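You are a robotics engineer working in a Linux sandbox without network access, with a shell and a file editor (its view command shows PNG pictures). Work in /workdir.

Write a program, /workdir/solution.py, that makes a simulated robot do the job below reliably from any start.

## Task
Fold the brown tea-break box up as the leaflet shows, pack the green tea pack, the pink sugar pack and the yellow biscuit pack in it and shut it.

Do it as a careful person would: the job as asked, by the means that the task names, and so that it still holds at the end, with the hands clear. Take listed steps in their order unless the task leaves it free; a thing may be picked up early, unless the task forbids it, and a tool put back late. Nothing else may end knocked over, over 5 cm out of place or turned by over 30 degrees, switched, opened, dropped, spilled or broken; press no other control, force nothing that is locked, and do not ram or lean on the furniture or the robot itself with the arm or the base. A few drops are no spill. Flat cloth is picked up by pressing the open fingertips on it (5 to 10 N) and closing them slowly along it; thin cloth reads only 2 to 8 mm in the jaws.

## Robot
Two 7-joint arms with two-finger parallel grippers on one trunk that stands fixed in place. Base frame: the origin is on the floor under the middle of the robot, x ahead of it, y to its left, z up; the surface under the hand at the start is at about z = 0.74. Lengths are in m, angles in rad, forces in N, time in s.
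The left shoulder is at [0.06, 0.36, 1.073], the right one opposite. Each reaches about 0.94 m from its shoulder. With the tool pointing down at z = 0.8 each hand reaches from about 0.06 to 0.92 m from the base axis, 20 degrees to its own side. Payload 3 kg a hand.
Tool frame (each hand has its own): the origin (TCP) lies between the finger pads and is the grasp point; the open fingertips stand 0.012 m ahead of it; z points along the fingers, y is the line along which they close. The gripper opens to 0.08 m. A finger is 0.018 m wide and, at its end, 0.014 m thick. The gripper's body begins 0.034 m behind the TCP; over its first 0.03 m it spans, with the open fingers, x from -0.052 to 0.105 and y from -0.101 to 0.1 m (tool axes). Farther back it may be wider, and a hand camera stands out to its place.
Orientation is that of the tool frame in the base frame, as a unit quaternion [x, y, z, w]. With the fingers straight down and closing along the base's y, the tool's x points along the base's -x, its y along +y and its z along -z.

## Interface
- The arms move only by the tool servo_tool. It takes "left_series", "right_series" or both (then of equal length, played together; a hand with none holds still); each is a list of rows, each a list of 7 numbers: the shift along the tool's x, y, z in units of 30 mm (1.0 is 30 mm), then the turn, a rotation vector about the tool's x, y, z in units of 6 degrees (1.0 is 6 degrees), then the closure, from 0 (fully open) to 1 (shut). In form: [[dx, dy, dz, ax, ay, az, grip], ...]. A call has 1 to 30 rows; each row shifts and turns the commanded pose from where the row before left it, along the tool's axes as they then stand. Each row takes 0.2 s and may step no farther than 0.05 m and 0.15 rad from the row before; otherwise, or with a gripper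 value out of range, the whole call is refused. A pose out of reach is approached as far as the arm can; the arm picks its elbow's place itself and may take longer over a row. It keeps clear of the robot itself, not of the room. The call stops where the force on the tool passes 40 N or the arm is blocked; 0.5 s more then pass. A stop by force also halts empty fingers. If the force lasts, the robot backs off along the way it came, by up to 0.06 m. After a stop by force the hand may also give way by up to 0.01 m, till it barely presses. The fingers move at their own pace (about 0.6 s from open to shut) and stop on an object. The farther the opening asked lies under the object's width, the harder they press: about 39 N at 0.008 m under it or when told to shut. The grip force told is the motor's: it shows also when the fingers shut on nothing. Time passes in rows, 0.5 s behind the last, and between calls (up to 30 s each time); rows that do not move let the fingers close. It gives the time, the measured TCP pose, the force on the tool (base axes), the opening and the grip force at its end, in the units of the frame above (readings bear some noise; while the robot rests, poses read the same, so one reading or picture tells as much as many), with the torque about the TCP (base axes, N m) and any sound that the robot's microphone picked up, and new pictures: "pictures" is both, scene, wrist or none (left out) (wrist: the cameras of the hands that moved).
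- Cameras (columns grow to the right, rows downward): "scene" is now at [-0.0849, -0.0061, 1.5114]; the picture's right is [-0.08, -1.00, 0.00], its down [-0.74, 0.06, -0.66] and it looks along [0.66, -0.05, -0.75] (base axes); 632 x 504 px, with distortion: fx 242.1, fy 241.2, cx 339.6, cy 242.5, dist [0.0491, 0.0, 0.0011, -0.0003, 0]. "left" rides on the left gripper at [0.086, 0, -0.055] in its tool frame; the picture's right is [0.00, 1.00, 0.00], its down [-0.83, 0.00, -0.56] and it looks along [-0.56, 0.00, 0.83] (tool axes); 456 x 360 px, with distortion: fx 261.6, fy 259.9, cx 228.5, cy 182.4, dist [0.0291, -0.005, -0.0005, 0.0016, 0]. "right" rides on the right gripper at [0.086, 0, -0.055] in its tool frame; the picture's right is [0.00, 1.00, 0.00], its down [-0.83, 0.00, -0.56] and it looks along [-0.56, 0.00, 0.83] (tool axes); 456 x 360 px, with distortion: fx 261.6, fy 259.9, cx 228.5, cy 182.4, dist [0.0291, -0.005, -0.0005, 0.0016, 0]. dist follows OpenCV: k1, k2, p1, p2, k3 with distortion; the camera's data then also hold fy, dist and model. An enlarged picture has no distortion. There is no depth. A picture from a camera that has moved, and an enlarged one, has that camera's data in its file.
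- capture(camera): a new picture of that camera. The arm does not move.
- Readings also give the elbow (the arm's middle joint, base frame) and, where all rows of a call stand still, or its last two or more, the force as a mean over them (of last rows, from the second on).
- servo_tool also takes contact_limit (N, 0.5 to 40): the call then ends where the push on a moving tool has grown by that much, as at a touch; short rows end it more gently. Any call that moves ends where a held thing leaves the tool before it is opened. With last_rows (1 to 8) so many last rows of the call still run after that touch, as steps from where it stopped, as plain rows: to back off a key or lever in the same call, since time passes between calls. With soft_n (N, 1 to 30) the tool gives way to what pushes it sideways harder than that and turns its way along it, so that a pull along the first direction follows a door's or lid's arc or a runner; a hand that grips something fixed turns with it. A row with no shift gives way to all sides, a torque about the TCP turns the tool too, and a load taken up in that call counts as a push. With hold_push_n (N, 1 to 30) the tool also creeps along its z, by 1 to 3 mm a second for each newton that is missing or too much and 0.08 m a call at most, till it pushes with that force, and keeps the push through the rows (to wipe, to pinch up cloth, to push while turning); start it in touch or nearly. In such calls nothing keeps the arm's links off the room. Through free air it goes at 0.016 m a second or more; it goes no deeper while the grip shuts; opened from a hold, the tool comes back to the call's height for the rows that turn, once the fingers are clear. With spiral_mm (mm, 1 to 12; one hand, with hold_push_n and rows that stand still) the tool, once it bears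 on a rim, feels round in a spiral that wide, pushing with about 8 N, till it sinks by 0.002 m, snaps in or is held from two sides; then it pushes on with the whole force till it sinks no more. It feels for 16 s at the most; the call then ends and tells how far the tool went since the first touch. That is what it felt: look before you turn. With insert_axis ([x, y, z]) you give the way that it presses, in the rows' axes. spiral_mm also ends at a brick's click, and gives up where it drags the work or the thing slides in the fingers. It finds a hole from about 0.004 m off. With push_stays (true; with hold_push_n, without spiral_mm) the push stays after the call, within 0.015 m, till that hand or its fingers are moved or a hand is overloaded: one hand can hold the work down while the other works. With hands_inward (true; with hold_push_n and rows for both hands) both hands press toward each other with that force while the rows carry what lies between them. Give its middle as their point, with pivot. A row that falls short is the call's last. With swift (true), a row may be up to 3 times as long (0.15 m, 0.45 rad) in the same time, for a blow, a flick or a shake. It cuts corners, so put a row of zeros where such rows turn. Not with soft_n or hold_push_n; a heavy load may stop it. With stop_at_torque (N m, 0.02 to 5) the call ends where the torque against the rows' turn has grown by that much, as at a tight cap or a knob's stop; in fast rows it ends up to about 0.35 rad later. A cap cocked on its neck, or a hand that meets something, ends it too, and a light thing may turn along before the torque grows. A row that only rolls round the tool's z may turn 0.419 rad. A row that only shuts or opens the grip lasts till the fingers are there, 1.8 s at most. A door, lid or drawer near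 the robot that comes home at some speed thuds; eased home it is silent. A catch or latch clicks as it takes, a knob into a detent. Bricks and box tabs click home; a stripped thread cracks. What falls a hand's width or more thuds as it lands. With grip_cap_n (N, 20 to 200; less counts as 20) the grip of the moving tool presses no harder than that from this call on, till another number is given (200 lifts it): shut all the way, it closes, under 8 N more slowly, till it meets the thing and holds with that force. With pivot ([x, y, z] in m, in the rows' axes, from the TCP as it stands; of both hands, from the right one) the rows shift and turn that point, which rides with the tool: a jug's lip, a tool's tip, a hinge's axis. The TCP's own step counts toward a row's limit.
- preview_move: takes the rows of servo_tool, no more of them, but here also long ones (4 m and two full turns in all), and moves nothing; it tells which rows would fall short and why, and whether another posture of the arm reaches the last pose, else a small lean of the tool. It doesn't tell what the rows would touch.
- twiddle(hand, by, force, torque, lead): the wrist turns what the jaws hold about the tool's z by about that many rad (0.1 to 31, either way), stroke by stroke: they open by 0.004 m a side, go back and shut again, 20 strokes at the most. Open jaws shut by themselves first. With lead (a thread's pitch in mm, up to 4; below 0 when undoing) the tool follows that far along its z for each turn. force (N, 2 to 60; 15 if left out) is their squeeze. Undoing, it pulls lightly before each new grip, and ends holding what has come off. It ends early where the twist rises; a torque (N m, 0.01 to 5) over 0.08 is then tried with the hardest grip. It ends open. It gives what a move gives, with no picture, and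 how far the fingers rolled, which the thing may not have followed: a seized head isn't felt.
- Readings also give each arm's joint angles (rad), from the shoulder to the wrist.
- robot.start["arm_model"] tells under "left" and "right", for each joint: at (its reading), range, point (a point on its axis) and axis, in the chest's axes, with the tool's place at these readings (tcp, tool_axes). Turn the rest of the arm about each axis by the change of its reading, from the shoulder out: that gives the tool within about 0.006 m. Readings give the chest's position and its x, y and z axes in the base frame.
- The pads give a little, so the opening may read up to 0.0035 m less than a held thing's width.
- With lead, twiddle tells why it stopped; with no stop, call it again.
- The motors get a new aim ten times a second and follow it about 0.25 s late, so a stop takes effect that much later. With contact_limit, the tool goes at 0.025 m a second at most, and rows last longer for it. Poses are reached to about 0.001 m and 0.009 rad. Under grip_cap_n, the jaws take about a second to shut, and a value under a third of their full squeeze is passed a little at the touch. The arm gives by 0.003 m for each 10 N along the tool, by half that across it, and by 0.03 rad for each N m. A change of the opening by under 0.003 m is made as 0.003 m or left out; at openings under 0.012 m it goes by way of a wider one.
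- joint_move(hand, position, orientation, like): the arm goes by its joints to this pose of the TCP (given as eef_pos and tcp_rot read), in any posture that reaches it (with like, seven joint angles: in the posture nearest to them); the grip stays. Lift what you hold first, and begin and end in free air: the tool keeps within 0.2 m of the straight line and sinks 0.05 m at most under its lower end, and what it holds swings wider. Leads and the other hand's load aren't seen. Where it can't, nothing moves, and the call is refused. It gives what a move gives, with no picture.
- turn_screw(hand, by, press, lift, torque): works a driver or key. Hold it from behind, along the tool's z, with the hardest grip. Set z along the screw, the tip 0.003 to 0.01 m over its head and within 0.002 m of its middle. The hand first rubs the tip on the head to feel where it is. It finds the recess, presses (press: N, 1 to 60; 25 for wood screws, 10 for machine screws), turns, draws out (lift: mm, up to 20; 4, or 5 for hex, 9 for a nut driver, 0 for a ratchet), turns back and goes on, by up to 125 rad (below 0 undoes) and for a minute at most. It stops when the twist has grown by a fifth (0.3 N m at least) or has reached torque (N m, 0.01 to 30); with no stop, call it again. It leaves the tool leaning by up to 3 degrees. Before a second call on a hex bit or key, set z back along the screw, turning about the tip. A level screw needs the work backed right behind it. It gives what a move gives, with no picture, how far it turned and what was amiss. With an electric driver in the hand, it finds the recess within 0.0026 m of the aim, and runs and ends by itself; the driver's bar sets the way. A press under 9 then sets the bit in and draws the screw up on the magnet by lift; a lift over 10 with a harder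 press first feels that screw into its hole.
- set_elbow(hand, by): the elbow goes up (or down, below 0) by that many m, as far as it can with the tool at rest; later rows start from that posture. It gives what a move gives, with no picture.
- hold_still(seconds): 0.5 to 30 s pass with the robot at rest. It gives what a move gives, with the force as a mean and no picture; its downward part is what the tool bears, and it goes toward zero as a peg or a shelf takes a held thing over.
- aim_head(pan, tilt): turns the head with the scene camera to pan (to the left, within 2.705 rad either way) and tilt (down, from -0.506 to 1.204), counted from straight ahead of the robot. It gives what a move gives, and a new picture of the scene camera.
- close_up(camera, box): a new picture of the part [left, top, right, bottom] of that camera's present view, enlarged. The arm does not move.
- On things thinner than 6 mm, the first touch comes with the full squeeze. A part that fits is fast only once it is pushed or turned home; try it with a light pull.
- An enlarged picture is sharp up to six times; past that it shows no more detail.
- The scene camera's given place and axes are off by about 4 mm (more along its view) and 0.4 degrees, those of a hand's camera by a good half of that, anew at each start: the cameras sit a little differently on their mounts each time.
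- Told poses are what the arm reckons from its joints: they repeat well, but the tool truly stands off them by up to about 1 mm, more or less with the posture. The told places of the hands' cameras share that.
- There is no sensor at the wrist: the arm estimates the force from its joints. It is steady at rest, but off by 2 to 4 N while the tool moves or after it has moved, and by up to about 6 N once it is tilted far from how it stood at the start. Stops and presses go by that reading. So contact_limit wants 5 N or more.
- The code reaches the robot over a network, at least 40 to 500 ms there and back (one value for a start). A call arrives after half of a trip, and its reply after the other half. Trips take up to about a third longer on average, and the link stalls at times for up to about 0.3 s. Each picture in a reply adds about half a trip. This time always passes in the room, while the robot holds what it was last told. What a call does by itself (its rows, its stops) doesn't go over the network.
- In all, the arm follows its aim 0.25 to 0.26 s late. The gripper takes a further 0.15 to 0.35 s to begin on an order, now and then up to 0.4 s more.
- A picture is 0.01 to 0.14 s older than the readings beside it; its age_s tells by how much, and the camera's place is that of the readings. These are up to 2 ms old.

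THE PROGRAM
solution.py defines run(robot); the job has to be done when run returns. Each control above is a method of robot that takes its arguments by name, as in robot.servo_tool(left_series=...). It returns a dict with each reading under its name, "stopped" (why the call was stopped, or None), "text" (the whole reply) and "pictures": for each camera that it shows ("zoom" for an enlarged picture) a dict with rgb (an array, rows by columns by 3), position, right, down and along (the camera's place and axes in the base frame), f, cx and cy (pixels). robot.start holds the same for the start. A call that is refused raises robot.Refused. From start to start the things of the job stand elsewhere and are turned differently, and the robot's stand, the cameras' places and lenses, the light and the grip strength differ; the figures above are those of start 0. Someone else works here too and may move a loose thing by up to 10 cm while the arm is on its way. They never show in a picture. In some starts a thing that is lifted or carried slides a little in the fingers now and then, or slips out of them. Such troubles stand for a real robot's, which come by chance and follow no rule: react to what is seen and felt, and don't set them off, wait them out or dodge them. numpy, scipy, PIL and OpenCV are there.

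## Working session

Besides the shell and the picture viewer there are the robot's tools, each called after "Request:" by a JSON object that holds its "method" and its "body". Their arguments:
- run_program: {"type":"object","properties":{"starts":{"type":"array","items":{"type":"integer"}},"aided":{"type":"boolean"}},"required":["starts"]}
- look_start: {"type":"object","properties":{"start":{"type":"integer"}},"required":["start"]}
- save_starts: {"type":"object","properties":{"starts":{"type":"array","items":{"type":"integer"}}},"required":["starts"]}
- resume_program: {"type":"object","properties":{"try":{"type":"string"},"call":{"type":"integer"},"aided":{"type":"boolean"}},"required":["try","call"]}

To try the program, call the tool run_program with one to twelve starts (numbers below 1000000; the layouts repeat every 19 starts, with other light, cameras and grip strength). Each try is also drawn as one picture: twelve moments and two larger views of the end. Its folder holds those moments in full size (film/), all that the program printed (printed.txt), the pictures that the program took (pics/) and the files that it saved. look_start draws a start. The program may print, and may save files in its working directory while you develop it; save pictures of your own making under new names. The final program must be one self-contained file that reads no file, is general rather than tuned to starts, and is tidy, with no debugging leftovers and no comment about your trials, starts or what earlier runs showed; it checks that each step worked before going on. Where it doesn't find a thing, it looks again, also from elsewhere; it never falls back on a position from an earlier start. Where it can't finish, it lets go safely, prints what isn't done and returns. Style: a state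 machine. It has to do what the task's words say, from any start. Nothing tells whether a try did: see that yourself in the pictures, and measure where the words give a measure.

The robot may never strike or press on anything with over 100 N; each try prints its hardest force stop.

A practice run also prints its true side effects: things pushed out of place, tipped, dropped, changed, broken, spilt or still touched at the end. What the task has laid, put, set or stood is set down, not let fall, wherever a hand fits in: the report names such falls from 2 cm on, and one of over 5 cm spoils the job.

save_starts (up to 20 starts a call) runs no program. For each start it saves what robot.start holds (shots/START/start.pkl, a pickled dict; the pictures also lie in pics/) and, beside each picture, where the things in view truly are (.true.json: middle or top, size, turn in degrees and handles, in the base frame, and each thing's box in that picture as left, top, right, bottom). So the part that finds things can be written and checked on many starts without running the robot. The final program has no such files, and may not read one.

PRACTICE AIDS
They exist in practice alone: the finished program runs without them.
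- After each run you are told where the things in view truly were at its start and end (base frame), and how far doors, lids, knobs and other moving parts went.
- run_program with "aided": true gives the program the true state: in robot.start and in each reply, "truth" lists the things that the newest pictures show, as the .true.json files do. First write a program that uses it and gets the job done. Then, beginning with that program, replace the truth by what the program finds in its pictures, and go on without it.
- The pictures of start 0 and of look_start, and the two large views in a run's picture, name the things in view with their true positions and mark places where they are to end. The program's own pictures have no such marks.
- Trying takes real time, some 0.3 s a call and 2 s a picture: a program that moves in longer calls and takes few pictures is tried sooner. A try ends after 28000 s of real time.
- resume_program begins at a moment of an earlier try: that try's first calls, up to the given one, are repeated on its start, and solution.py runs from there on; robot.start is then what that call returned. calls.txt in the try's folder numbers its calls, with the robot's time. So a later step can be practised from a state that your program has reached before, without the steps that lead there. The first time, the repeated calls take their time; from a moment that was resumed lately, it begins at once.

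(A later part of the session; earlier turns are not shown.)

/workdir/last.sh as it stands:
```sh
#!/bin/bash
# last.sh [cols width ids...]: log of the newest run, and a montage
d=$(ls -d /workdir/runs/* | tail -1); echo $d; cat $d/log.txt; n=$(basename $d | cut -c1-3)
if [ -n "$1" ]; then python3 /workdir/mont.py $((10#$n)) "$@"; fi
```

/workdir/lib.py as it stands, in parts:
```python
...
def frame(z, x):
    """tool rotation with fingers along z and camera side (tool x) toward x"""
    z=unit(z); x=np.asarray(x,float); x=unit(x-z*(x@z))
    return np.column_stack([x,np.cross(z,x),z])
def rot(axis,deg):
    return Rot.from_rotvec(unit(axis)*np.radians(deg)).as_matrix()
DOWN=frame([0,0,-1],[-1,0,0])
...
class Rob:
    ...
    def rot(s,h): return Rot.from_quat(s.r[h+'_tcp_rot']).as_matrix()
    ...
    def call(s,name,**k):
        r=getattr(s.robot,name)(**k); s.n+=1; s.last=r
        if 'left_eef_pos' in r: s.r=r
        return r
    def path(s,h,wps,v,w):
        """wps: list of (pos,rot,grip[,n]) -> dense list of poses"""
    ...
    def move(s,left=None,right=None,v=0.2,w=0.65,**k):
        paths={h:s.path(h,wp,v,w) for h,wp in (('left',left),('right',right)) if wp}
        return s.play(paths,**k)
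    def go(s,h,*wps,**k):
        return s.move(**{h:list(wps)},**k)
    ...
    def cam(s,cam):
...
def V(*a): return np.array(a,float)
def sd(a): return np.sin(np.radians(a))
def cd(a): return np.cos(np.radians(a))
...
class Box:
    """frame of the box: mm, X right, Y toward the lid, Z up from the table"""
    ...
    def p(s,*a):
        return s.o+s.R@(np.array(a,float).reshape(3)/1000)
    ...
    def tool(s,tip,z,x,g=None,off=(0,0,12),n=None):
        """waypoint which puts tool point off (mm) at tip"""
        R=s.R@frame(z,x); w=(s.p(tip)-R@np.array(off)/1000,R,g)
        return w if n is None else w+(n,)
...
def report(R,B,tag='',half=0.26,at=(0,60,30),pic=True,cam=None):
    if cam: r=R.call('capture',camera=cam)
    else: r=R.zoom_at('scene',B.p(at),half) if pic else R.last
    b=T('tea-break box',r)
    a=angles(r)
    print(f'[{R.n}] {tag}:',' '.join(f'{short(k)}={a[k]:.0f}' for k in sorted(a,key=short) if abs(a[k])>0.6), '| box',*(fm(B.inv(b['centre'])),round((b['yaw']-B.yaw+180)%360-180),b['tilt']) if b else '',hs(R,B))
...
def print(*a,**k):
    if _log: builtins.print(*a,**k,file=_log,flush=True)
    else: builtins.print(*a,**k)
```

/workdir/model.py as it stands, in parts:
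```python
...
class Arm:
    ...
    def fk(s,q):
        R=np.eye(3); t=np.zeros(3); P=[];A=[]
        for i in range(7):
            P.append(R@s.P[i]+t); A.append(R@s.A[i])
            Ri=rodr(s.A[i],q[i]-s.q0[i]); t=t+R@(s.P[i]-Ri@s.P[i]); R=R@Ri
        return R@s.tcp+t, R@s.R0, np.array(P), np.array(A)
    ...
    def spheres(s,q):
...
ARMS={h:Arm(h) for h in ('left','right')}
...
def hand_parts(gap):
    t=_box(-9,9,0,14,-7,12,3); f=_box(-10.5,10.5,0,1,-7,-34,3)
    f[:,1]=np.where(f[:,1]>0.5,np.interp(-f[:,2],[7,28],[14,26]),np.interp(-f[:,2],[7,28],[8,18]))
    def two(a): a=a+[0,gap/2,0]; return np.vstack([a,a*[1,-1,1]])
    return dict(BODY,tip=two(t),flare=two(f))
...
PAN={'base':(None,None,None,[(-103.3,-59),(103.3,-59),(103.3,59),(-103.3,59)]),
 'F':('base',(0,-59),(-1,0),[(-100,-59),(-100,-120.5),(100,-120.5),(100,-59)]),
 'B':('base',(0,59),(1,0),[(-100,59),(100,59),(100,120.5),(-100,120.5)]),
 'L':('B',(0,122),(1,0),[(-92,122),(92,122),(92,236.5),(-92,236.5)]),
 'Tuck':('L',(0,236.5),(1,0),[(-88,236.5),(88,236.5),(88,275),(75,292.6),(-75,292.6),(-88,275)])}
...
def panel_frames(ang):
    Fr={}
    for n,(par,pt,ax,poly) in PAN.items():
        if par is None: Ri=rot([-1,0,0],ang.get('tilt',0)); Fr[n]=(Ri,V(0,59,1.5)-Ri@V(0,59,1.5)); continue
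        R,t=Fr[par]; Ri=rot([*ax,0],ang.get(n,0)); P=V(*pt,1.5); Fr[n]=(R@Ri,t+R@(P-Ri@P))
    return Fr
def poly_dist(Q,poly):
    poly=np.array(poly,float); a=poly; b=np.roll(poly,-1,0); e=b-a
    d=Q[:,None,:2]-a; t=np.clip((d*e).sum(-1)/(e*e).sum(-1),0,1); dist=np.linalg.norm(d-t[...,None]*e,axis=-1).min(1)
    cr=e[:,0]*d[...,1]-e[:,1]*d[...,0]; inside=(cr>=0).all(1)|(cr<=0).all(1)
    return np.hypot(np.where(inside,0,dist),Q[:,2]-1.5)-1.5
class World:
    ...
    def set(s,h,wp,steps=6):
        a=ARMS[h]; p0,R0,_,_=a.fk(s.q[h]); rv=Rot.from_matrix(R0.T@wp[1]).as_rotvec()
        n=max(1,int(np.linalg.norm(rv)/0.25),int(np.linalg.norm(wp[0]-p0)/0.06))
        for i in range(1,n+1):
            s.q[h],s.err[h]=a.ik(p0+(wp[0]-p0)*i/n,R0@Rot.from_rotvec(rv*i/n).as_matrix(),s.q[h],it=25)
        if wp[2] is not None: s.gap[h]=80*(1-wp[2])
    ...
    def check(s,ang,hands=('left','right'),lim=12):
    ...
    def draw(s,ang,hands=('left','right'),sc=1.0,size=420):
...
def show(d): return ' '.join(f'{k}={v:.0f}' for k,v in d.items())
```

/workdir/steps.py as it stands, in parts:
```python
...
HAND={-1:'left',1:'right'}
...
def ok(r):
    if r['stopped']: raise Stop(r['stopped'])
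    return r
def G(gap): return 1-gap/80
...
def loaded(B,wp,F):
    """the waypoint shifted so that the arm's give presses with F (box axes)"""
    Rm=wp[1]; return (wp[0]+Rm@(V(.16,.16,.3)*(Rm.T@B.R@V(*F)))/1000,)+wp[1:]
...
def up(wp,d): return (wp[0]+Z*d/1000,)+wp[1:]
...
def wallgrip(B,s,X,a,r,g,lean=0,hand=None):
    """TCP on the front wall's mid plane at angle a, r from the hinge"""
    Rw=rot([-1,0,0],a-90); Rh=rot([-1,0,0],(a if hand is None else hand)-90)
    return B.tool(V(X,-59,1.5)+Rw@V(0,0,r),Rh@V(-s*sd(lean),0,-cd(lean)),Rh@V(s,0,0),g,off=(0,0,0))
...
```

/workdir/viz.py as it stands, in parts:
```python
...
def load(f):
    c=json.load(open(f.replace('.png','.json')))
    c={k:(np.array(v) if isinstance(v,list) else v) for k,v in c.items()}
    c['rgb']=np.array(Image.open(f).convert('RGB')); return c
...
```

View /workdir/runs/034_start1/film.png

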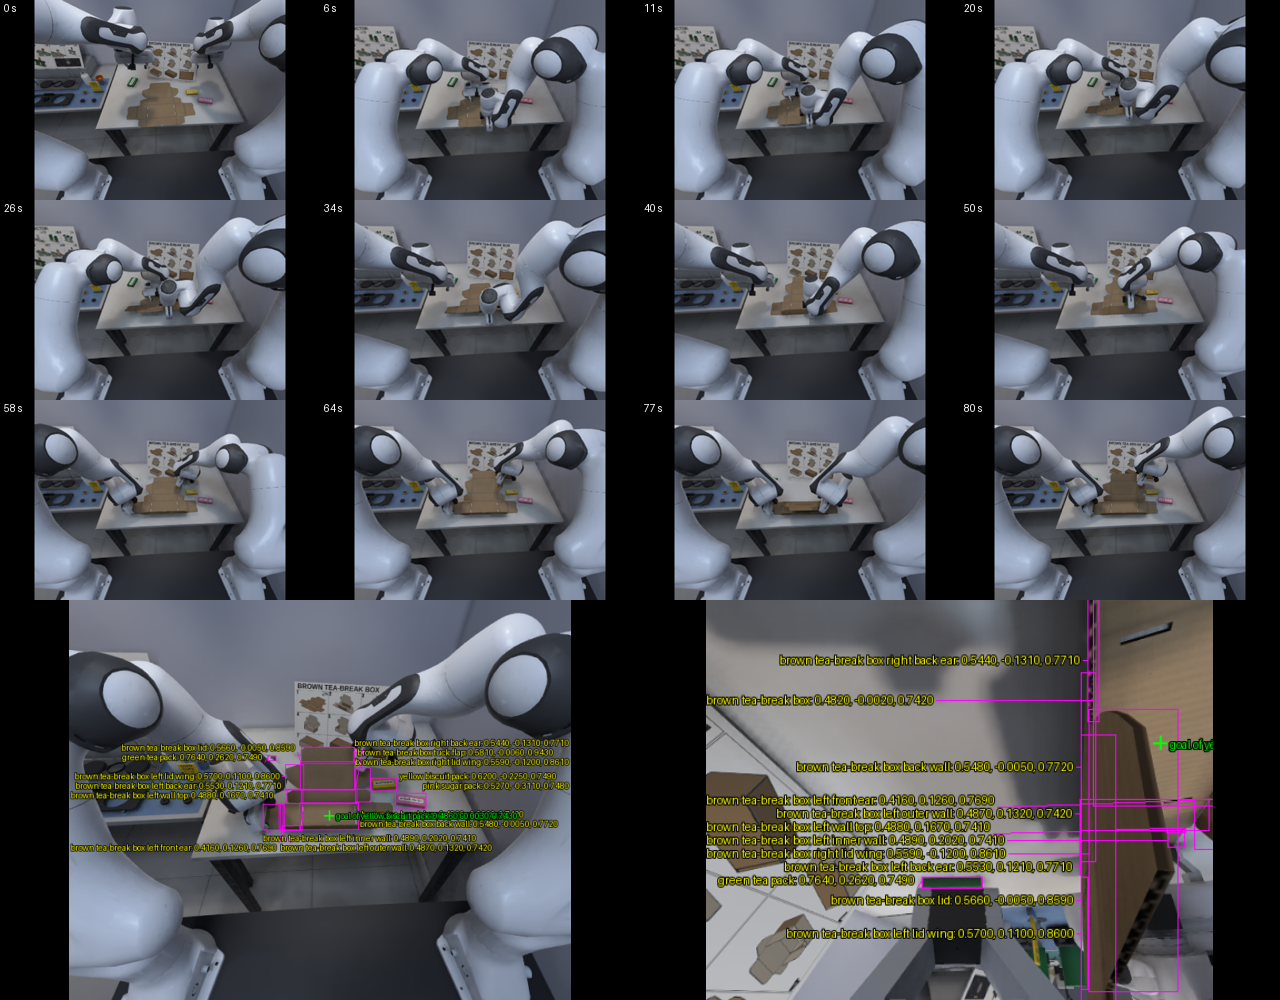

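```bash
cd /workdir; ls pics runs/034_start1/pics; cat mont.py; cat viz.py | head -50; python3 -c "
import json
d=json.load(open('shots/1/pics/000_scene.true.json')) if __import__('os').path.exists('shots/1/pics/000_scene.true.json') else None
print(d if d is None else json.dumps(d)[:3000])
"; ls shots/1 shots/1/pics
```

```text
pics:

runs/034_start1/pics:
035_zoom.json
035_zoom.png
038_right.json
038_right.png
040_right.json
040_right.png
043_right.json
043_right.png
045_right.json
045_right.png
051_left.json
051_left.png
054_left.json
054_left.png
056_left.json
056_left.png
059_left.json
059_left.png
061_left.json
061_left.png
062_zoom.json
062_zoom.png
#!/usr/bin/env python3
"""mont.py run [cols] [width] [ids...] -> /tmp/m.png"""
import sys, glob, os
from PIL import Image, ImageDraw
run=sys.argv[1]
d=sorted(glob.glob(f'/workdir/runs/{int(run):03d}_*'))[0]
cols=int(sys.argv[2]) if len(sys.argv)>2 else 3
w=int(sys.argv[3]) if len(sys.argv)>3 else 500
fs=[f for f in sorted(glob.glob(d+'/pics/*.png')) if not os.path.basename(f).startswith('000')]
if len(sys.argv)>4:
    sel=[]
    for a in sys.argv[4:]:
        if ':' in a:
            i,j=a.split(':'); sel+=fs[int(i) if i else None:int(j) if j else None]
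        else: sel.append(fs[int(a)])
    fs=sel
if not fs: print("no pictures"); sys.exit()
h=int(w*0.795); rows=(len(fs)+cols-1)//cols
W=Image.new('RGB',(cols*w,rows*h))
for i,f in enumerate(fs):
    im=Image.open(f).convert('RGB').resize((w,h),Image.LANCZOS)
    ImageDraw.Draw(im).text((3,3),os.path.basename(f)[:-4],fill=(255,255,0))
    W.paste(im,((i%cols)*w,(i//cols)*h))
W.save('/tmp/m.png'); print(len(fs),W.size)
import json, numpy as np, cv2
from PIL import Image
def load(f):
    c=json.load(open(f.replace('.png','.json')))
    c={k:(np.array(v) if isinstance(v,list) else v) for k,v in c.items()}
    c['rgb']=np.array(Image.open(f).convert('RGB')); return c
def project(c,P):
    d=np.asarray(P,float)-c['position']; z=d@c['along']
    x,y=d@c['right']/z,d@c['down']/z
    if 'dist' in c:
        k1,k2,p1,p2,k3=c['dist']; r2=x*x+y*y; k=1+k1*r2+k2*r2**2+k3*r2**3
        x,y=x*k+2*p1*x*y+p2*(r2+2*x*x), y*k+p1*(r2+2*y*y)+2*p2*x*y
    uv=np.stack([c['cx']+c['f']*x,c['cy']+c.get('fy',c['f'])*y],-1)
    uv[z<=0]=-1
    return uv
def plane(c,o,ex,ey,xr,yr,res):
    xs=np.arange(xr[0],xr[1],res); ys=np.arange(yr[1],yr[0],-res)
    P=np.asarray(o)+xs[None,:,None]*np.asarray(ex)+ys[:,None,None]*np.asarray(ey)
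    uv=project(c,P).astype(np.float32)
    return cv2.remap(c['rgb'],uv[...,0],uv[...,1],cv2.INTER_LINEAR)
def grid(im,xr,yr,res,step):
    im=im.copy(); ov=im.copy()
    for x in np.arange(np.ceil(xr[0]/step),xr[1]/step)*step:
        u=int(round((x-xr[0])/res)); cv2.line(ov,(u,0),(u,im.shape[0]),(0,255,255),1); cv2.putText(im,f'{x*1000:.0f}',(u+2,12),0,0.4,(255,255,0),1)
    for y in np.arange(np.ceil(yr[0]/step),yr[1]/step)*step:
        v=int(round((yr[1]-y)/res)); cv2.line(ov,(0,v),(im.shape[1],v),(0,255,255),1); cv2.putText(im,f'{y*1000:.0f}',(2,v-2),0,0.4,(255,255,0),1)
    return cv2.addWeighted(im,0.75,ov,0.25,0)
{"time_s": 0.0, "things": [{"name": "brown tea-break box", "centre": [0.456, 0.022, 0.741], "size": [0.206, 0.118, 0.003], "yaw": -88.0, "tilt": 0, "foot_top_z": [0.74, 0.743], "box": [282, 260, 358, 300]}, {"name": "green tea pack", "centre": [0.764, 0.262, 0.749], "size": [0.1, 0.056, 0.018], "yaw": 165.0, "tilt": 0, "foot_top_z": [0.74, 0.758], "box": [233, 195, 260, 219]}, {"name": "brown tea-break box inside", "top": [0.46, 0.022, 0.743], "size": [0.162, 0.091], "yaw": -88.0}, {"name": "pink sugar pack", "centre": [0.527, -0.311, 0.748], "size": [0.105, 0.045, 0.017], "yaw": -104.0, "tilt": 0, "foot_top_z": [0.74, 0.757], "box": [411, 243, 449, 263]}, {"name": "yellow biscuit pack", "centre": [0.62, -0.225, 0.749], "size": [0.09, 0.05, 0.018], "yaw": 92.0, "tilt": 0, "foot_top_z": [0.74, 0.758], "box": [381, 224, 412, 240]}, {"name": "brown tea-break box right lid wing", "centre": [0.639, -0.088, 0.741], "handles": [[0.652, -0.111, 0.741]], "moves": "turns", "axis": [-1.0, -0.03, 0.0], "pivot": [0.636, -0.065, 0.741], "now": 0.0, "shut_open": [90.0, 0.0], "box": [344, 220, 363, 244]}, {"name": "brown tea-break box right inner wall", "centre": [0.462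, -0.182, 0.741], "handles": [[0.463, -0.206, 0.741]], "moves": "turns", "axis": [-1.0, -0.03, 0.0], "pivot": [0.461, -0.151, 0.741], "now": 0.0, "shut_open": [90.0, 0.0], "box": [377, 259, 405, 292]}, {"name": "brown tea-break box right back ear", "centre": [0.549, -0.102, 0.741], "handles": [[0.546, -0.123, 0.741]], "moves": "turns", "axis": [-1.0, -0.03, 0.0], "pivot": [0.55, -0.076, 0.741], "now": 0.0, "shut_open": [90.0, 0.0], "box": [349, 245, 370, 260]}, {"name": "brown tea-break box left back ear", "centre": [0.541, 0.15, 0.741], "handles": [[0.537, 0.171, 0.741]], "moves": "turns", "axis": [1.0, 0.03, 0.0], "pivot": [0.544, 0.124, 0.741], "now": 0.0, "shut_open": [90.0, 0.0], "box": [265, 249, 284, 266]}, {"name": "brown tea-break box right wall top", "centre": [0.461, -0.148, 0.741], "moves": "turns", "axis": [-1.0, -0.03, 0.0], "pivot": [0.461, -0.145, 0.741], "now": 0.0, "shut_open": [90.0, 0.0], "box": [374, 259, 383, 292]}, {"name": "brown tea-break box left lid wing", "centre": [0.633, 0.142, 0.741], "handles": [[0.644, 0.165, 0.741]], "moves": "turns", "axis": [1.0, 0.03, 0.0], "pivot": [0.631, 0.119, 0.741], "now": 0.0, "shut_open": [90.0, 0.0], "box": [270, 224, 288, 248]}, {"name": "brown tea-break box left outer wall", "centre": [0.452, 0.157, 0.741], "moves": "turns", "axis": [1.0, 0.03, 0.0], "pivot": [0.453, 0.125, 0.741], "now": -0.0, "shut_open": [90.0, 0.0], "box": [257, 265, 283, 302]}, {"name": "brown tea-break box left wall top", "centre": [0.451, 0.191, 0.741], "moves": "turns", "axis": [1.0, 0.03, 0.0], "pivot": [0.451, 0.188, 0.741], "now": 0.0, "shut_open": [90.0, 0.0], "box": [255, 267, 261, 301]}, {"name": "brown tea-break box back wall", "centre": [0.547, 0.024, 0.741], "moves": "turns", "axis": [0.03, -1.0, 0.0], "pivot": [0.515, 0.023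, 0.741], "now": -0.0, "sh
shots/1:
pics
start.pkl

shots/1/pics:
000_left.json
000_left.png
000_left.true.json
000_right.json
000_right.png
000_right.true.json
000_scene.json
000_scene.png
000_scene.true.json
```

```bash
cd /workdir
cat >> steps.py <<'E'
def worker(B,s,P,out,bk,gap,oy=7,oz=12,ox=0):
    """inner finger's point (oy from its pad, oz along it) at P"""
    Rm=rot([1,0,0],bk)@rot([0,1,0],s*out)@frame(-Z,V(0,-1,0))
    return B.tool(P,Rm[:,2],Rm[:,0],G(gap),off=(ox,s*(gap/2+oy),oz))
def earpt(s,e,wall,phi,ra,r=38):
    """e=-1 front, +1 back"""
    a=V(0,e*cd(wall),sd(wall)); n=V(0,-e*sd(wall),cd(wall))
    return V(s*100,e*59,1.5)+ra*a+r*(cd(phi)*V(s,0,0)+sd(phi)*n)
def ear_path(B,s,e,wall,gap=56,top=118):
    if e<0: W=lambda p,ra=35: worker(B,s,earpt(s,e,wall,p,ra),0,np.interp(p,[0,90],[min(12,90-wall),0]),gap)
    else: W=lambda p,ra=37: worker(B,s,earpt(s,e,wall,p,ra),0,np.interp(p,[-10,50],[25,5]),gap)
    p0=-32 if e<0 else -40
    w=W(p0); ap=(w[0]-w[1][:,2]*0.045,)+w[1:]
    return [ap,w],[W(p) for p in np.linspace(p0,top,11)[1:]],[W(p) for p in np.linspace(top,45,5)[1:]]
E
cat > t.py <<'E'
from model import *; from steps import *
for B in (Box(.53,0,-90),):
  for s in (1,-1):
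    W=World(B); h=HAND[s]; o=HAND[-s]; k='r' if s>0 else 'l'
    W.set(o,wallgrip(B,-s,-s*70,72,46,1,lean=15))
    ims=[]
    for e,wall in ((-1,72),(1,77)):
        a,b,c=ear_path(B,s,e,wall)
        for i,wp in enumerate(a+b):
            W.set(h,wp); ph=np.linspace(-32 if e<0 else -40,118,11)[max(0,i-1)]
            ang=dict(F=72,B=77); ang[k+('Fe' if e<0 else 'Be')]=max(0,ph+20)
            if e>0: ang[k+'Fe']=80
            if i in (0,1,3,6,9,11): print(s,e,i,show(W.check(ang)))
            if i in (1,11) and s>0: ims.append(W.draw(ang,size=330))
    if s>0: Image.fromarray(np.vstack(ims)).save('/tmp/m.png')
E
python3 t.py
```

```text
1 -1 0 l.body-F=12 l.tip-F=-1 l.flare-F=6 AA=183 l.j6=12
1 -1 1 l.body-F=12 l.tip-F=-1 l.flare-F=6 r.flare-rFe=6 AA=178 l.j6=12
1 -1 3 l.body-F=12 l.tip-F=-1 l.flare-F=6 r.tip-rFe=-1 r.flare-rFe=-1 AA=184 l.j6=12
1 -1 6 l.body-F=12 l.tip-F=-1 l.flare-F=6 r.tip-rFe=-0 r.flare-rFe=1 AA=179 l.j6=12
1 -1 9 l.body-F=12 l.tip-F=-1 l.flare-F=6 r.tip-rFe=2 r.flare-rFe=4 AA=161 l.j6=12
1 -1 11 l.body-F=12 l.tip-F=-1 l.flare-F=6 r.tip-rFe=0 r.flare-rFe=4 AA=142 l.j6=12
1 1 0 l.body-F=12 l.tip-F=-1 l.flare-F=6 r.cw-rLw=5 r.tip-rLw=-1 r.flare-rLw=5 AA=204 l.j6=12
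1 1 1 l.body-F=12 l.tip-F=-1 l.flare-F=6 r.body-B=11 r.body-L=-1 r.body-rLw=-1 r.cw-rLw=5 r.flare-B=10 r.flare-rBe=-1 r.flare-rLw=-1 AA=201 l.j6=12
1 1 3 l.body-F=12 l.tip-F=-1 l.flare-F=6 r.body-L=7 r.body-rLw=7 r.tip-rBe=-1 r.flare-rBe=-1 r.flare-rLw=9 AA=204 l.j6=12
1 1 6 l.body-F=12 l.tip-F=-1 l.flare-F=6 r.cw-rLw=6 r.tip-rBe=-1 r.flare-rBe=1 AA=189 l.j6=12
1 1 9 l.body-F=12 l.tip-F=-1 l.flare-F=6 r.cw-rLw=2 r.tip-rBe=2 r.flare-rBe=4 AA=163 l.j6=12
1 1 11 l.body-F=12 l.tip-F=-1 l.flare-F=6 r.cw-L=12 r.cw-rLw=-1 r.tip-rBe=0 r.flare-rBe=5 AA=145 l.j6=12
-1 -1 0 r.body-F=12 r.tip-F=-1 r.flare-F=6 AA=183 r.j6=13
-1 -1 1 l.flare-lFe=6 r.body-F=12 r.tip-F=-1 r.flare-F=6 AA=178 r.j6=13
-1 -1 3 l.tip-lFe=-1 l.flare-lFe=-1 r.body-F=12 r.tip-F=-1 r.flare-F=6 AA=184 r.j6=13
-1 -1 6 l.tip-lFe=-0 l.flare-lFe=1 r.body-F=12 r.tip-F=-1 r.flare-F=6 AA=179 r.j6=13
-1 -1 9 l.tip-lFe=2 l.flare-lFe=4 r.body-F=12 r.tip-F=-1 r.flare-F=6 AA=161 r.j6=13
-1 -1 11 l.tip-lFe=0 l.flare-lFe=4 r.body-F=12 r.tip-F=-1 r.flare-F=6 AA=142 r.j6=13
-1 1 0 l.cw-lLw=5 l.tip-lLw=-1 l.flare-lLw=5 r.body-F=12 r.tip-F=-1 r.flare-F=6 AA=204 r.j6=13
-1 1 1 l.body-B=11 l.body-L=-1 l.body-lLw=-1 l.cw-lLw=5 l.flare-B=10 l.flare-lBe=-1 l.flare-lLw=-1 r.body-F=12 r.tip-F=-1 r.flare-F=6 AA=201 r.j6=13
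-1 1 3 l.body-L=7 l.body-lLw=7 l.tip-lBe=-1 l.flare-lBe=-1 l.flare-lLw=9 r.body-F=12 r.tip-F=-1 r.flare-F=6 AA=204 r.j6=13
-1 1 6 l.cw-lLw=6 l.tip-lBe=-1 l.flare-lBe=1 r.body-F=12 r.tip-F=-1 r.flare-F=6 AA=188 r.j6=13
-1 1 9 l.cw-lLw=2 l.tip-lBe=2 l.flare-lBe=4 r.body-F=12 r.tip-F=-1 r.flare-F=6 AA=162 r.j6=13
-1 1 11 l.cw-L=12 l.cw-lLw=-1 l.tip-lBe=0 l.flare-lBe=5 r.body-F=12 r.tip-F=-1 r.flare-F=6 AA=144 r.j6=13
```

View /tmp/m.png

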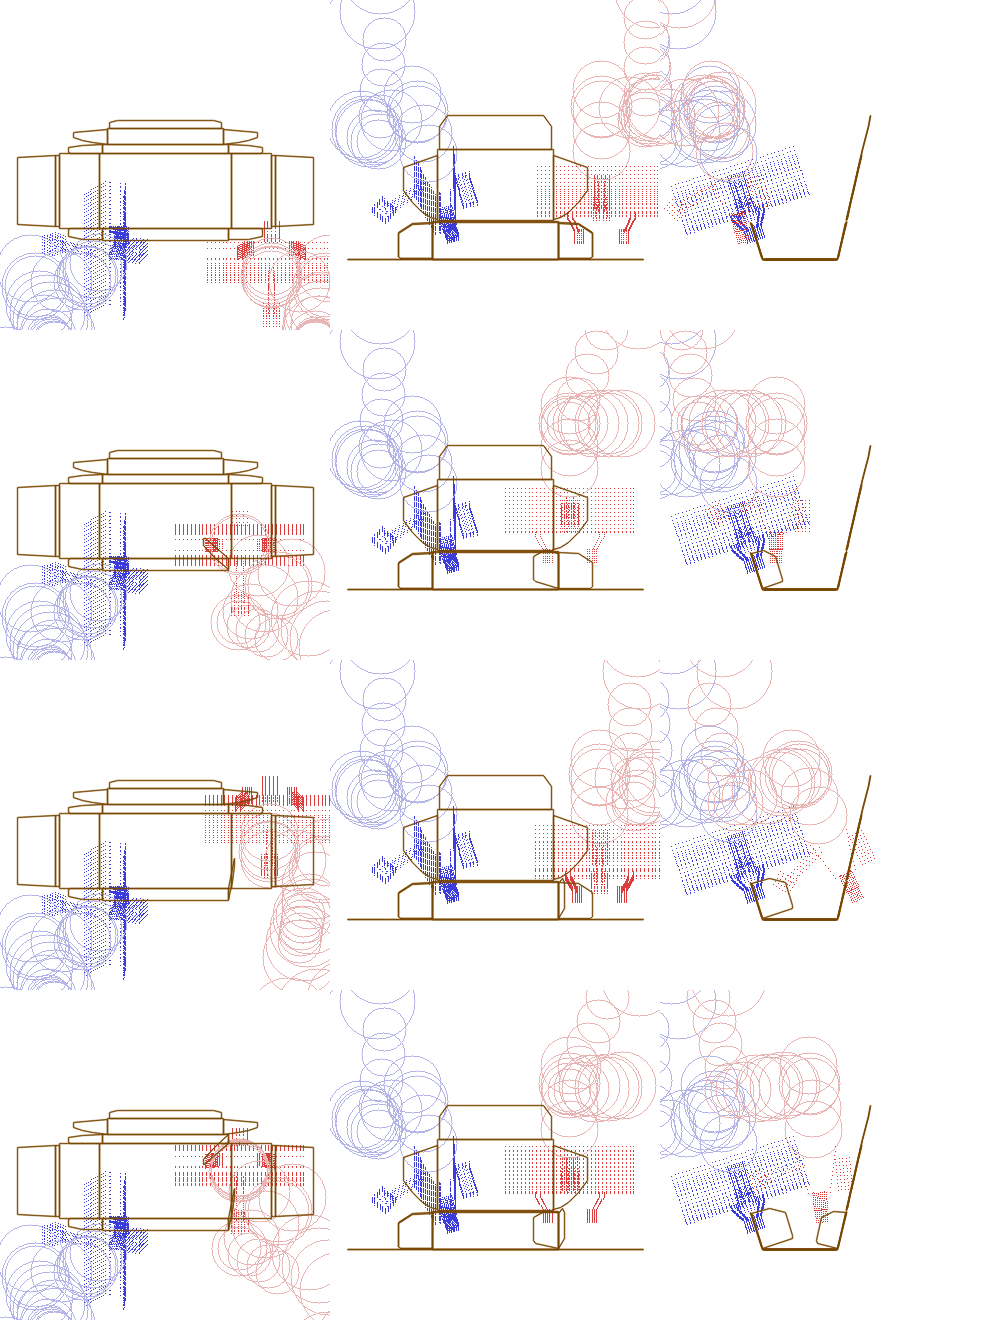

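```bash
cd /workdir; python3 - <<'E'
import re
s=open('steps.py').read()
s=s[:s.index('def worker(')]
s+='''def worker(B,s,P,out,bk,gap,oy=7,oz=12,ox=0,yaw=0):
    """inner finger's point (oy from its pad, oz along it) at P"""
    Rm=rot(Z,s*yaw)@rot([1,0,0],bk)@rot([0,1,0],s*out)@frame(-Z,V(0,-1,0))
    return B.tool(P,Rm[:,2],Rm[:,0],G(gap),off=(ox,s*(gap/2+oy),oz))
def earpt(s,e,wall,phi,ra,r=38):
    """e=-1 front, +1 back"""
    a=V(0,e*cd(wall),sd(wall)); n=V(0,-e*sd(wall),cd(wall))
    return V(s*100,e*59,1.5)+ra*a+r*(cd(phi)*V(s,0,0)+sd(phi)*n)
'''
open('steps.py','w').write(s)
E
cat > t.py <<'E'
from model import *; from steps import *
B=Box(.53,0,-90); s=1
def clear(wp,ang,names):
    Fr=panel_frames(ang); out={}
    for k,P in hand_parts(80*(1-wp[2])).items():
        Q=((wp[0]+P@wp[1].T/1000)-B.o)@B.R*1000
        out[k+'-table']=Q[:,2].min()-10
        for n in names:
            R,t=Fr[n]; out[k+'-'+n]=poly_dist((Q-t)@R,PAN[n][3]).min()
    return out
for ph,r in ((-32,56),(-10,48),(10,44),(35,40),(60,38),(90,38),(118,38)):
    res=[]
    for yaw in (20,30,40,50):
      for bk in (10,15,20,25,30,35):
        for gap in (50,70):
            wp=worker(B,s,earpt(s,1,77,ph,33,r),0,bk,gap,yaw=yaw)
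            c=clear(wp,dict(F=72,B=77,rFe=80),('L','rLw','F','rFe')); k=min(c,key=c.get)
            e=clear(wp,dict(F=72,B=77,rBe=0),('rBe',)) if ph<-20 else {'':99}
            res.append((round(c[k]),yaw,bk,gap,k,round(min(v for kk,v in e.items() if 'table' not in kk))))
    res.sort(reverse=True); print(ph,res[:3],[x[::4]+x[5:] for x in res if x[1]==40 and x[3]==70][::-1], [x[2] for x in res if x[1]==40 and x[3]==70][::-1])
E
python3 t.py
```

```text
-32 [(12, 50, 30, 70, 'body-rLw', 4), (12, 50, 30, 50, 'body-rLw', 4), (10, 40, 30, 70, 'body-rLw', 0)] [(-1, 'body-rLw', 6), (-1, 'body-rLw', 5), (-1, 'body-rLw', 3), (3, 'body-rLw', 2), (8, 'cam-table', 0), (10, 'body-rLw', 0)] [10, 15, 20, 25, 35, 30]
-10 [(18, 40, 25, 70, 'body-rLw', 99), (18, 30, 25, 70, 'body-rLw', 99), (17, 50, 30, 70, 'tip-table', 99)] [(-1, 'body-rLw', 99), (5, 'body-rLw', 99), (11, 'body-rLw', 99), (13, 'cam-table', 99), (17, 'tip-table', 99), (18, 'body-rLw', 99)] [10, 15, 20, 35, 30, 25]
10 [(19, 20, 30, 70, 'cw-rLw', 99), (18, 20, 25, 70, 'cw-rLw', 99), (17, 20, 20, 70, 'cw-rLw', 99)] [(6, 'cw-rLw', 99), (6, 'cw-rLw', 99), (8, 'cw-rLw', 99), (9, 'cw-rLw', 99), (11, 'cw-rLw', 99), (12, 'cw-rLw', 99)] [10, 15, 20, 25, 30, 35]
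35 [(14, 20, 35, 70, 'body-rFe', 99), (14, 20, 35, 50, 'body-rFe', 99), (12, 20, 30, 70, 'cw-rLw', 99)] [(-1, 'cw-rLw', 99), (-1, 'cw-rLw', 99), (-1, 'cw-rLw', 99), (-1, 'cw-rLw', 99), (2, 'cw-rLw', 99), (6, 'cw-rLw', 99)] [10, 15, 20, 25, 30, 35]
60 [(15, 20, 30, 70, 'cw-rLw', 99), (15, 20, 30, 50, 'cw-rLw', 99), (13, 20, 35, 50, 'body-rFe', 99)] [(-1, 'cw-rLw', 99), (-1, 'cw-rLw', 99), (-1, 'cw-rLw', 99), (-1, 'cw-rLw', 99), (1, 'cw-rLw', 99), (5, 'cw-rLw', 99)] [10, 15, 20, 25, 30, 35]
90 [(18, 20, 30, 50, 'cw-rLw', 99), (15, 20, 35, 70, 'body-rFe', 99), (15, 20, 35, 50, 'body-rFe', 99)] [(-1, 'cw-rLw', 99), (-1, 'cw-rLw', 99), (-1, 'cw-rLw', 99), (0, 'cw-rLw', 99), (2, 'cw-rLw', 99), (7, 'cw-rLw', 99)] [10, 15, 20, 25, 30, 35]
118 [(19, 20, 35, 50, 'cw-rLw', 99), (16, 20, 35, 70, 'cw-rLw', 99), (13, 30, 35, 50, 'cw-rLw', 99)] [(-1, 'cw-rLw', 99), (-1, 'cw-L', 99), (-1, 'cw-rLw', 99), (-1, 'cw-rLw', 99), (-1, 'cw-rLw', 99), (3, 'cw-rLw', 99)] [10, 15, 20, 25, 30, 35]
```

```bash
cd /workdir; cat >> steps.py <<'E'
def shift(wp,B,*d): return (wp[0]+B.R@V(*d)/1000,)+wp[1:]
def along(wp,d): return (wp[0]+wp[1][:,2]*d/1000,)+wp[1:]
def here(R,h,g=None): return (R.cmd[h][0],R.cmd[h][1],g)
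def fix(B,s,a,g=1,r=46.5,X=68): return wallgrip(B,s,s*X,a,r,g,lean=10)
def take_front(R,B,s,a=68):
    h=HAND[s]
    ok(R.go(h,along(fix(B,s,a,G(40)),-60))); ok(R.go(h,fix(B,s,a,G(40)),v=0.08)); ok(R.go(h,fix(B,s,a)+(6,)))
def ear(R,B,s,e,wall,rep,top=118,hold=5):
    h=HAND[s]
    if e<0:
        W=lambda p: worker(B,s,earpt(s,e,wall,p,34,np.interp(p,[-32,0],[46,38])),0,np.interp(p,[0,90],[12,0]),70); p0=-34
    else:
        W=lambda p: worker(B,s,earpt(s,e,wall,p,33,np.interp(p,[-32,-10,60],[57,48,38])),0,30,70,yaw=np.interp(p,[-32,10],[50,20])); p0=-33
    ok(R.go(h,along(W(p0),-100))); ok(R.go(h,W(p0),v=0.1)); rep('at ear')
    ok(R.go(h,*[W(p) for p in np.linspace(p0,top,11)[1:]],v=0.08,w=0.5)); rep('top')
    R.call('hold_still',seconds=hold)
    ok(R.go(h,*[W(p) for p in np.linspace(top,40,5)[1:]],v=0.15)); rep('released')
    ok(R.go(h,shift(W(40),B,70,-20,60) if s>0 else shift(W(40),B,-70,-20,60)))
E
cat > solution.py <<'E'
import sys; sys.path.insert(0,'/workdir')
from steps import *
def run(robot):
    R=Rob(robot); R.cam('scene')
    B=Box(.482,-.002,-92); B2=Box(.53,0,-90)
    def rep(tag,Bx=B2): report(R,Bx,tag,half=0.2,at=(40,0,40))
    try:
        ok(R.move(left=[up(here(R,'left'),8)],v=0.03))
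        ok(R.move(left=[up(here(R,'left'),110)],right=[shift(here(R,'right'),B,90,10,0),(B.p(240,0,190),DOWN,G(70))]))
        take_front(R,B,-1); rep('taken',B)
        ok(R.go('left',up(fix(B,-1,72),1),up(fix(B2,-1,72),1),v=0.08,w=0.4)); ok(R.go('left',loaded(B2,fix(B2,-1,72),(0,0,-12)),v=0.012)); rep('dragged')
        ear(R,B2,1,-1,72,rep)
        ear(R,B2,1,1,77,rep)
    except Stop: pass
    report(R,B2,'end')
E
```

```text
(no output)
```

Request:
{"method": "resume_program", "body": {"try": "034_start1", "call": 51, "aided": true}}

```text
start 1: the program ran to its end; ended at 109 s after 20 calls; force stops 0; side effects: tea mailer front is still touched; picture: runs/035_start1/film.png
truly, at the start (base frame, m): brown tea-break box middle [0.456, 0.022, 0.741], turned -88.0 degrees; green tea pack middle [0.764, 0.262, 0.749], turned 165.0 degrees; brown tea-break box inside top [0.46, 0.022, 0.743], turned -88.0 degrees; pink sugar pack middle [0.527, -0.311, 0.748], turned -104.0 degrees; yellow biscuit pack middle [0.62, -0.225, 0.749], turned 92.0 degrees; brown tea-break box right lid wing middle [0.639, -0.088, 0.741], turned to 0.0 degrees (shut 90.0, open 0.0); brown tea-break box right inner wall middle [0.462, -0.182, 0.741], turned to 0.0 degrees (shut 90.0, open 0.0); brown tea-break box right back ear middle [0.549, -0.102, 0.741], turned to 0.0 degrees (shut 90.0, open 0.0); brown tea-break box left back ear middle [0.541, 0.15, 0.741], turned to 0.0 degrees (shut 90.0, open 0.0); brown tea-break box right wall top middle [0.461, -0.148, 0.741], turned to 0.0 degrees (shut 90.0, open 0.0); brown tea-break box left lid wing middle [0.633, 0.142, 0.741], turned to 0.0 degrees (shut 90.0, open 0.0); brown tea-break box left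 outer wall middle [0.452, 0.157, 0.741], turned to -0.0 degrees (shut 90.0, open 0.0); brown tea-break box left wall top middle [0.451, 0.191, 0.741], turned to 0.0 degrees (shut 90.0, open 0.0); brown tea-break box back wall middle [0.547, 0.024, 0.741], turned to -0.0 degrees (shut 90.0, open 0.0); brown tea-break box right outer wall middle [0.46, -0.113, 0.741], turned to -0.0 degrees (shut 90.0, open 0.0); brown tea-break box left inner wall middle [0.45, 0.226, 0.741], turned to 0.0 degrees (shut 90.0, open 0.0)
truly, at the end (base frame, m): brown tea-break box middle [0.53, -0.001, 0.742], turned -90.0 degrees; green tea pack middle [0.764, 0.262, 0.749], turned 165.0 degrees; brown tea-break box inside top [0.534, -0.001, 0.743], turned -90.0 degrees; pink sugar pack middle [0.527, -0.311, 0.748], turned -104.0 degrees; yellow biscuit pack middle [0.623, -0.224, 0.749], turned 89.0 degrees; brown tea-break box left front ear middle [0.461, 0.124, 0.77], turned to -0.0 degrees (shut 90.0, open 0.0); brown tea-break box front wall middle [0.461, -0.002, 0.771], turned to 71.5 degrees (shut 90.0, open 0.0); brown tea-break box left outer wall middle [0.529, 0.134, 0.742], turned to 0.2 degrees (shut 90.0, open 0.0); brown tea-break box right lid wing middle [0.624, -0.116, 0.858], turned to 7.3 degrees (shut 90.0, open 0.0); brown tea-break box left wall top middle [0.529, 0.169, 0.742], turned to -0.1 degrees (shut 90.0, open 0.0); brown tea-break box right back ear middle [0.6, -0.127, 0.77], turned to -1.4 degrees (shut 90.0, open 0.0); brown tea-break box right inner wall middle [0.532, -0.205, 0.742], turned to -0.0 degrees (shut 90.0, open 0.0); brown tea-break box right wall top middle [0.532, -0.171, 0.742], turned to -0.0 degrees (shut 90.0, open 0.0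); brown tea-break box left back ear middle [0.598, 0.125, 0.77], turned to -1.4 degrees (shut 90.0, open 0.0); brown tea-break box back wall middle [0.599, -0.001, 0.772], turned to 72.0 degrees (shut 90.0, open 0.0); brown tea-break box right outer wall middle [0.531, -0.136, 0.742], turned to 0.1 degrees (shut 90.0, open 0.0)
truly, parts that move: brown tea-break box right lid wing turns from 90 (shut) to 0 (open) degrees: 0 at the start, 0 to 7.4 on the way, 7.3 at the end; brown tea-break box right inner wall turns from 90 (shut) to 0 (open) degrees: 0 at the start, 0 to 0 on the way, -0 at the end; brown tea-break box right back ear turns from 90 (shut) to 0 (open) degrees: 0 at the start, -1.4 to 0 on the way, -1.4 at the end; brown tea-break box left back ear turns from 90 (shut) to 0 (open) degrees: 0 at the start, -1.5 to 0.1 on the way, -1.4 at the end; brown tea-break box right wall top turns from 90 (shut) to 0 (open) degrees: 0 at the start, 0 to 0 on the way, -0 at the end; brown tea-break box left lid wing turns from 90 (shut) to 0 (open) degrees: 0 at the start, 0 to 0.2 on the way, 0.2 at the end; brown tea-break box left outer wall turns from 90 (shut) to 0 (open) degrees: -0 at the start, -0 to 0.5 on the way, 0.2 at the end; brown tea-break box left wall top turns from 90 (shut) to 0 (open) degrees: 0 at the start, -0.3 to 0 on the way, -0.1 at the end
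```

```bash
cd /workdir; ./last.sh 3 450
```

```text
/workdir/runs/035_start1
[6] taken: B=76 F=68 L=2 lBe=-1 rLw=7 | box (0,0,1) 1 0 | l(-64.7,-71.3,28.6) F(1,-2,1) g2.9 | r(240.3,0.5,178.8) F(1,-2,0) g70.2
[9] dragged: B=73 F=71 L=1 lBe=-1 rLw=7 | box (0,0,2) 1 0 | l(-64.6,-69.0,29.2) F(-1,-3,7) g2.9 | r(242.2,-56.1,178.9) F(1,-2,1) g70.2
[12] at ear: B=73 F=72 lBe=-1 rBe=-1 | box (1,-0,2) 0 0 | l(-64.1,-69.1,29.2) F(-1,-6,10) g2.9 | r(180.6,-94.1,26.0) F(1,-1,2) g70.2
[14] top: B=72 F=71 lBe=-1 rFe=143 rLw=7 | box (-1,3,2) 2 0 | l(-64.6,-67.9,29.3) F(-1,-4,8) g2.9 | r(124.7,-37.1,44.2) F(-0,-0,1) g70.2
[17] released: B=72 F=71 lBe=-1 rBe=-1 rFe=82 rLw=7 | box (0,1,1) 1 0 | l(-64.2,-68.4,29.2) F(-1,-5,9) g2.9 | r(170.8,-46.6,42.0) F(0,-0,0) g70.2
  STOPPED: stopped in row 8 (right hand): the arm was blocked (forearm on something outside); the commanded pose is now the measured one
[20] end: B=72 F=71 lBe=-1 rBe=-1 rLw=7 | box (2,-0,2) 0 0 | l(-63.4,-68.7,29.3) F(2,-3,-1) g2.9 | r(218.3,59.6,111.9) F(-0,-1,2) g70.2
7 (1350, 1071)
```

View /tmp/m.png

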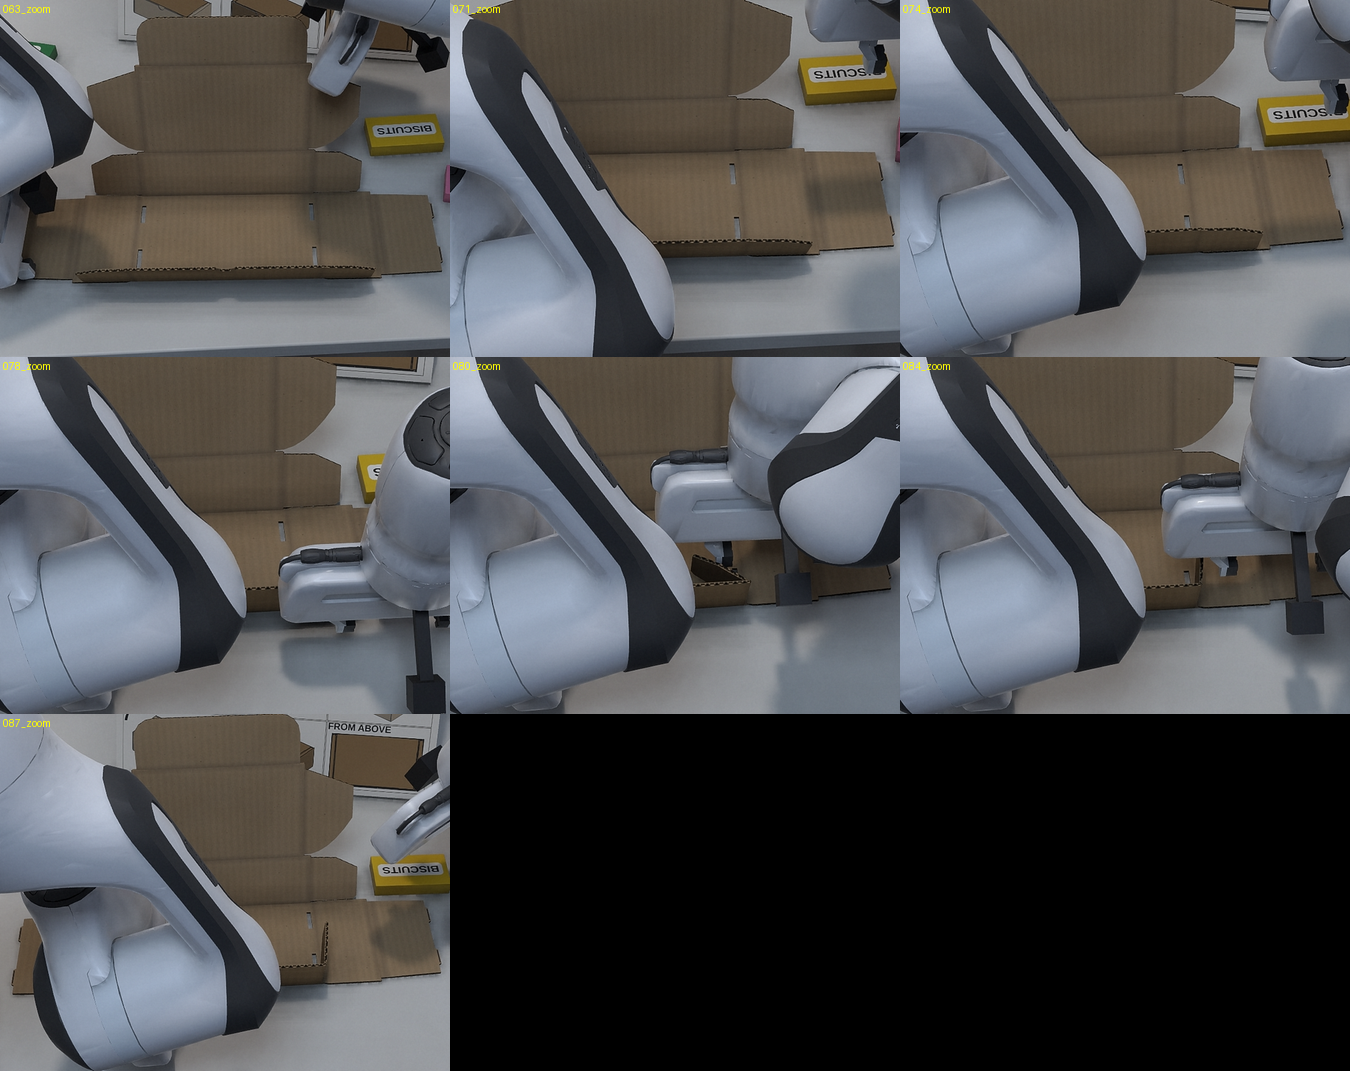

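```bash
cd /workdir; tail -22 runs/035_start1/calls.txt | tr '\n' ';'; cat > t.py <<'E'
from model import *; from steps import *
B=Box(.53,0,-90)
for ey in (None,-0.40):
  W=World(B); ARMS['right'].ey=ey
  s=1
  for e,wall in ((-1,72),(1,77)):
    if e<0: Wp=lambda p: worker(B,s,earpt(s,e,wall,p,34,np.interp(p,[-32,0],[46,38])),0,np.interp(p,[0,90],[12,0]),70)
    else: Wp=lambda p: worker(B,s,earpt(s,e,wall,p,33,np.interp(p,[-32,-10,60],[57,48,38])),0,30,70,yaw=np.interp(p,[-32,10],[50,20]))
    for wp in (along(Wp(-33),-100),Wp(-33),Wp(10),Wp(118)):
        W.set('right',wp); q=W.q['right']; S=ARMS['right'].spheres(q); P=ARMS['right'].fk(q)[2]
        print(e,np.round(q,2).tolist(),'elbow',np.round(P[3],2).tolist(),'wrist',np.round(P[5],2).tolist(),'ymin',round((S[:,1]-S[:,3]).min(),3))
E
python3 t.py
```

```text
50 79.7 s capture;51 79.8 s close_up;52 80.9 s servo_tool;53 84.2 s servo_tool;54 85.9 s servo_tool;55 87.3 s servo_tool;56 89.5 s servo_tool;57 89.6 s close_up;58 91.1 s servo_tool;59 92.1 s servo_tool;60 92.2 s close_up;61 93.6 s servo_tool;62 95.2 s servo_tool;63 95.2 s close_up;64 97.9 s servo_tool;65 98.0 s close_up;66 103.6 s hold_still;67 105.0 s servo_tool;68 105.1 s close_up;69 106.3 s servo_tool;70 108.4 s servo_tool;71 108.5 s close_up;-1 [0.14, -0.07, 0.29, 2.84, -0.37, 0.19, 0.79] elbow [0.11, -0.33, 1.39] wrist [0.31, -0.24, 1.07] ymin -0.439
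-1 [0.27, 0.36, -0.01, 2.57, -1.38, 0.05, 1.64] elbow [0.24, -0.31, 1.34] wrist [0.4, -0.27, 0.98] ymin -0.425
-1 [0.17, 0.35, 0.11, 2.56, -1.03, 0.1, 1.28] elbow [0.24, -0.32, 1.34] wrist [0.4, -0.26, 0.99] ymin -0.434
-1 [-0.05, 0.44, 0.48, 2.38, -0.52, 0.41, 0.87] elbow [0.26, -0.33, 1.33] wrist [0.44, -0.19, 1.0] ymin -0.443
1 [-0.79, 0.65, 0.87, 2.31, -0.72, 0.08, -0.27] elbow [0.27, -0.48, 1.29] wrist [0.49, -0.34, 1.0] ymin -0.591
1 [-0.41, 0.84, 0.54, 2.09, -0.77, -0.04, -0.19] elbow [0.34, -0.43, 1.23] wrist [0.53, -0.31, 0.91] ymin -0.544
1 [0.38, 0.6, -0.12, 2.38, -0.27, -0.38, 0.22] elbow [0.29, -0.28, 1.29] wrist [0.44, -0.26, 0.92] ymin -0.425
1 [0.61, 0.58, -0.18, 2.4, -0.09, -0.36, 0.23] elbow [0.27, -0.23, 1.29] wrist [0.41, -0.2, 0.93] ymin -0.425
-1 [0.25, -0.07, 0.18, 2.84, -0.4, 0.19, 0.81] elbow [0.11, -0.33, 1.39] wrist [0.31, -0.24, 1.07] ymin -0.441
-1 [-0.18, 0.4, 0.44, 2.56, -1.52, 0.21, 1.7] elbow [0.26, -0.36, 1.33] wrist [0.4, -0.27, 0.98] ymin -0.474
-1 [-0.31, 0.43, 0.55, 2.51, -1.31, 0.26, 1.46] elbow [0.26, -0.38, 1.33] wrist [0.42, -0.27, 0.99] ymin -0.49
-1 [-0.38, 0.57, 0.78, 2.34, -0.86, 0.53, 1.1] elbow [0.29, -0.39, 1.31] wrist [0.45, -0.2, 1.0] ymin -0.498
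1 [-0.74, 0.61, 0.84, 2.33, -0.53, 0.05, -0.42] elbow [0.27, -0.47, 1.3] wrist [0.48, -0.33, 1.0] ymin -0.578
1 [-0.37, 0.81, 0.53, 2.13, -0.51, -0.07, -0.4] elbow [0.33, -0.42, 1.24] wrist [0.52, -0.29, 0.92] ymin -0.532
1 [0.08, 0.62, 0.31, 2.37, 0.4, -0.39, -0.48] elbow [0.31, -0.32, 1.28] wrist [0.42, -0.21, 0.93] ymin -0.427
1 [-0.09, 0.77, 0.74, 2.23, 1.05, -0.56, -1.11] elbow [0.33, -0.33, 1.26] wrist [0.42, -0.1, 0.95] ymin -0.444
```

```bash
cd /workdir; ls runs/035_start1/film; python3 -c "
from PIL import Image
import glob
f=sorted(glob.glob('runs/035_start1/film/*.png'))
a=[Image.open(x) for x in f[-2:]]
W=Image.new('RGB',(a[0].width*2,a[0].height))
for i,x in enumerate(a): W.paste(x,(i*x.width,0))
W.save('/tmp/m.png')"
```

```text
00_38s.png
01_50s.png
02_58s.png
03_58s.png
04_64s.png
05_77s.png
06_84s.png
07_89s.png
08_95s.png
09_95s.png
10_104s.png
11_109s.png
```

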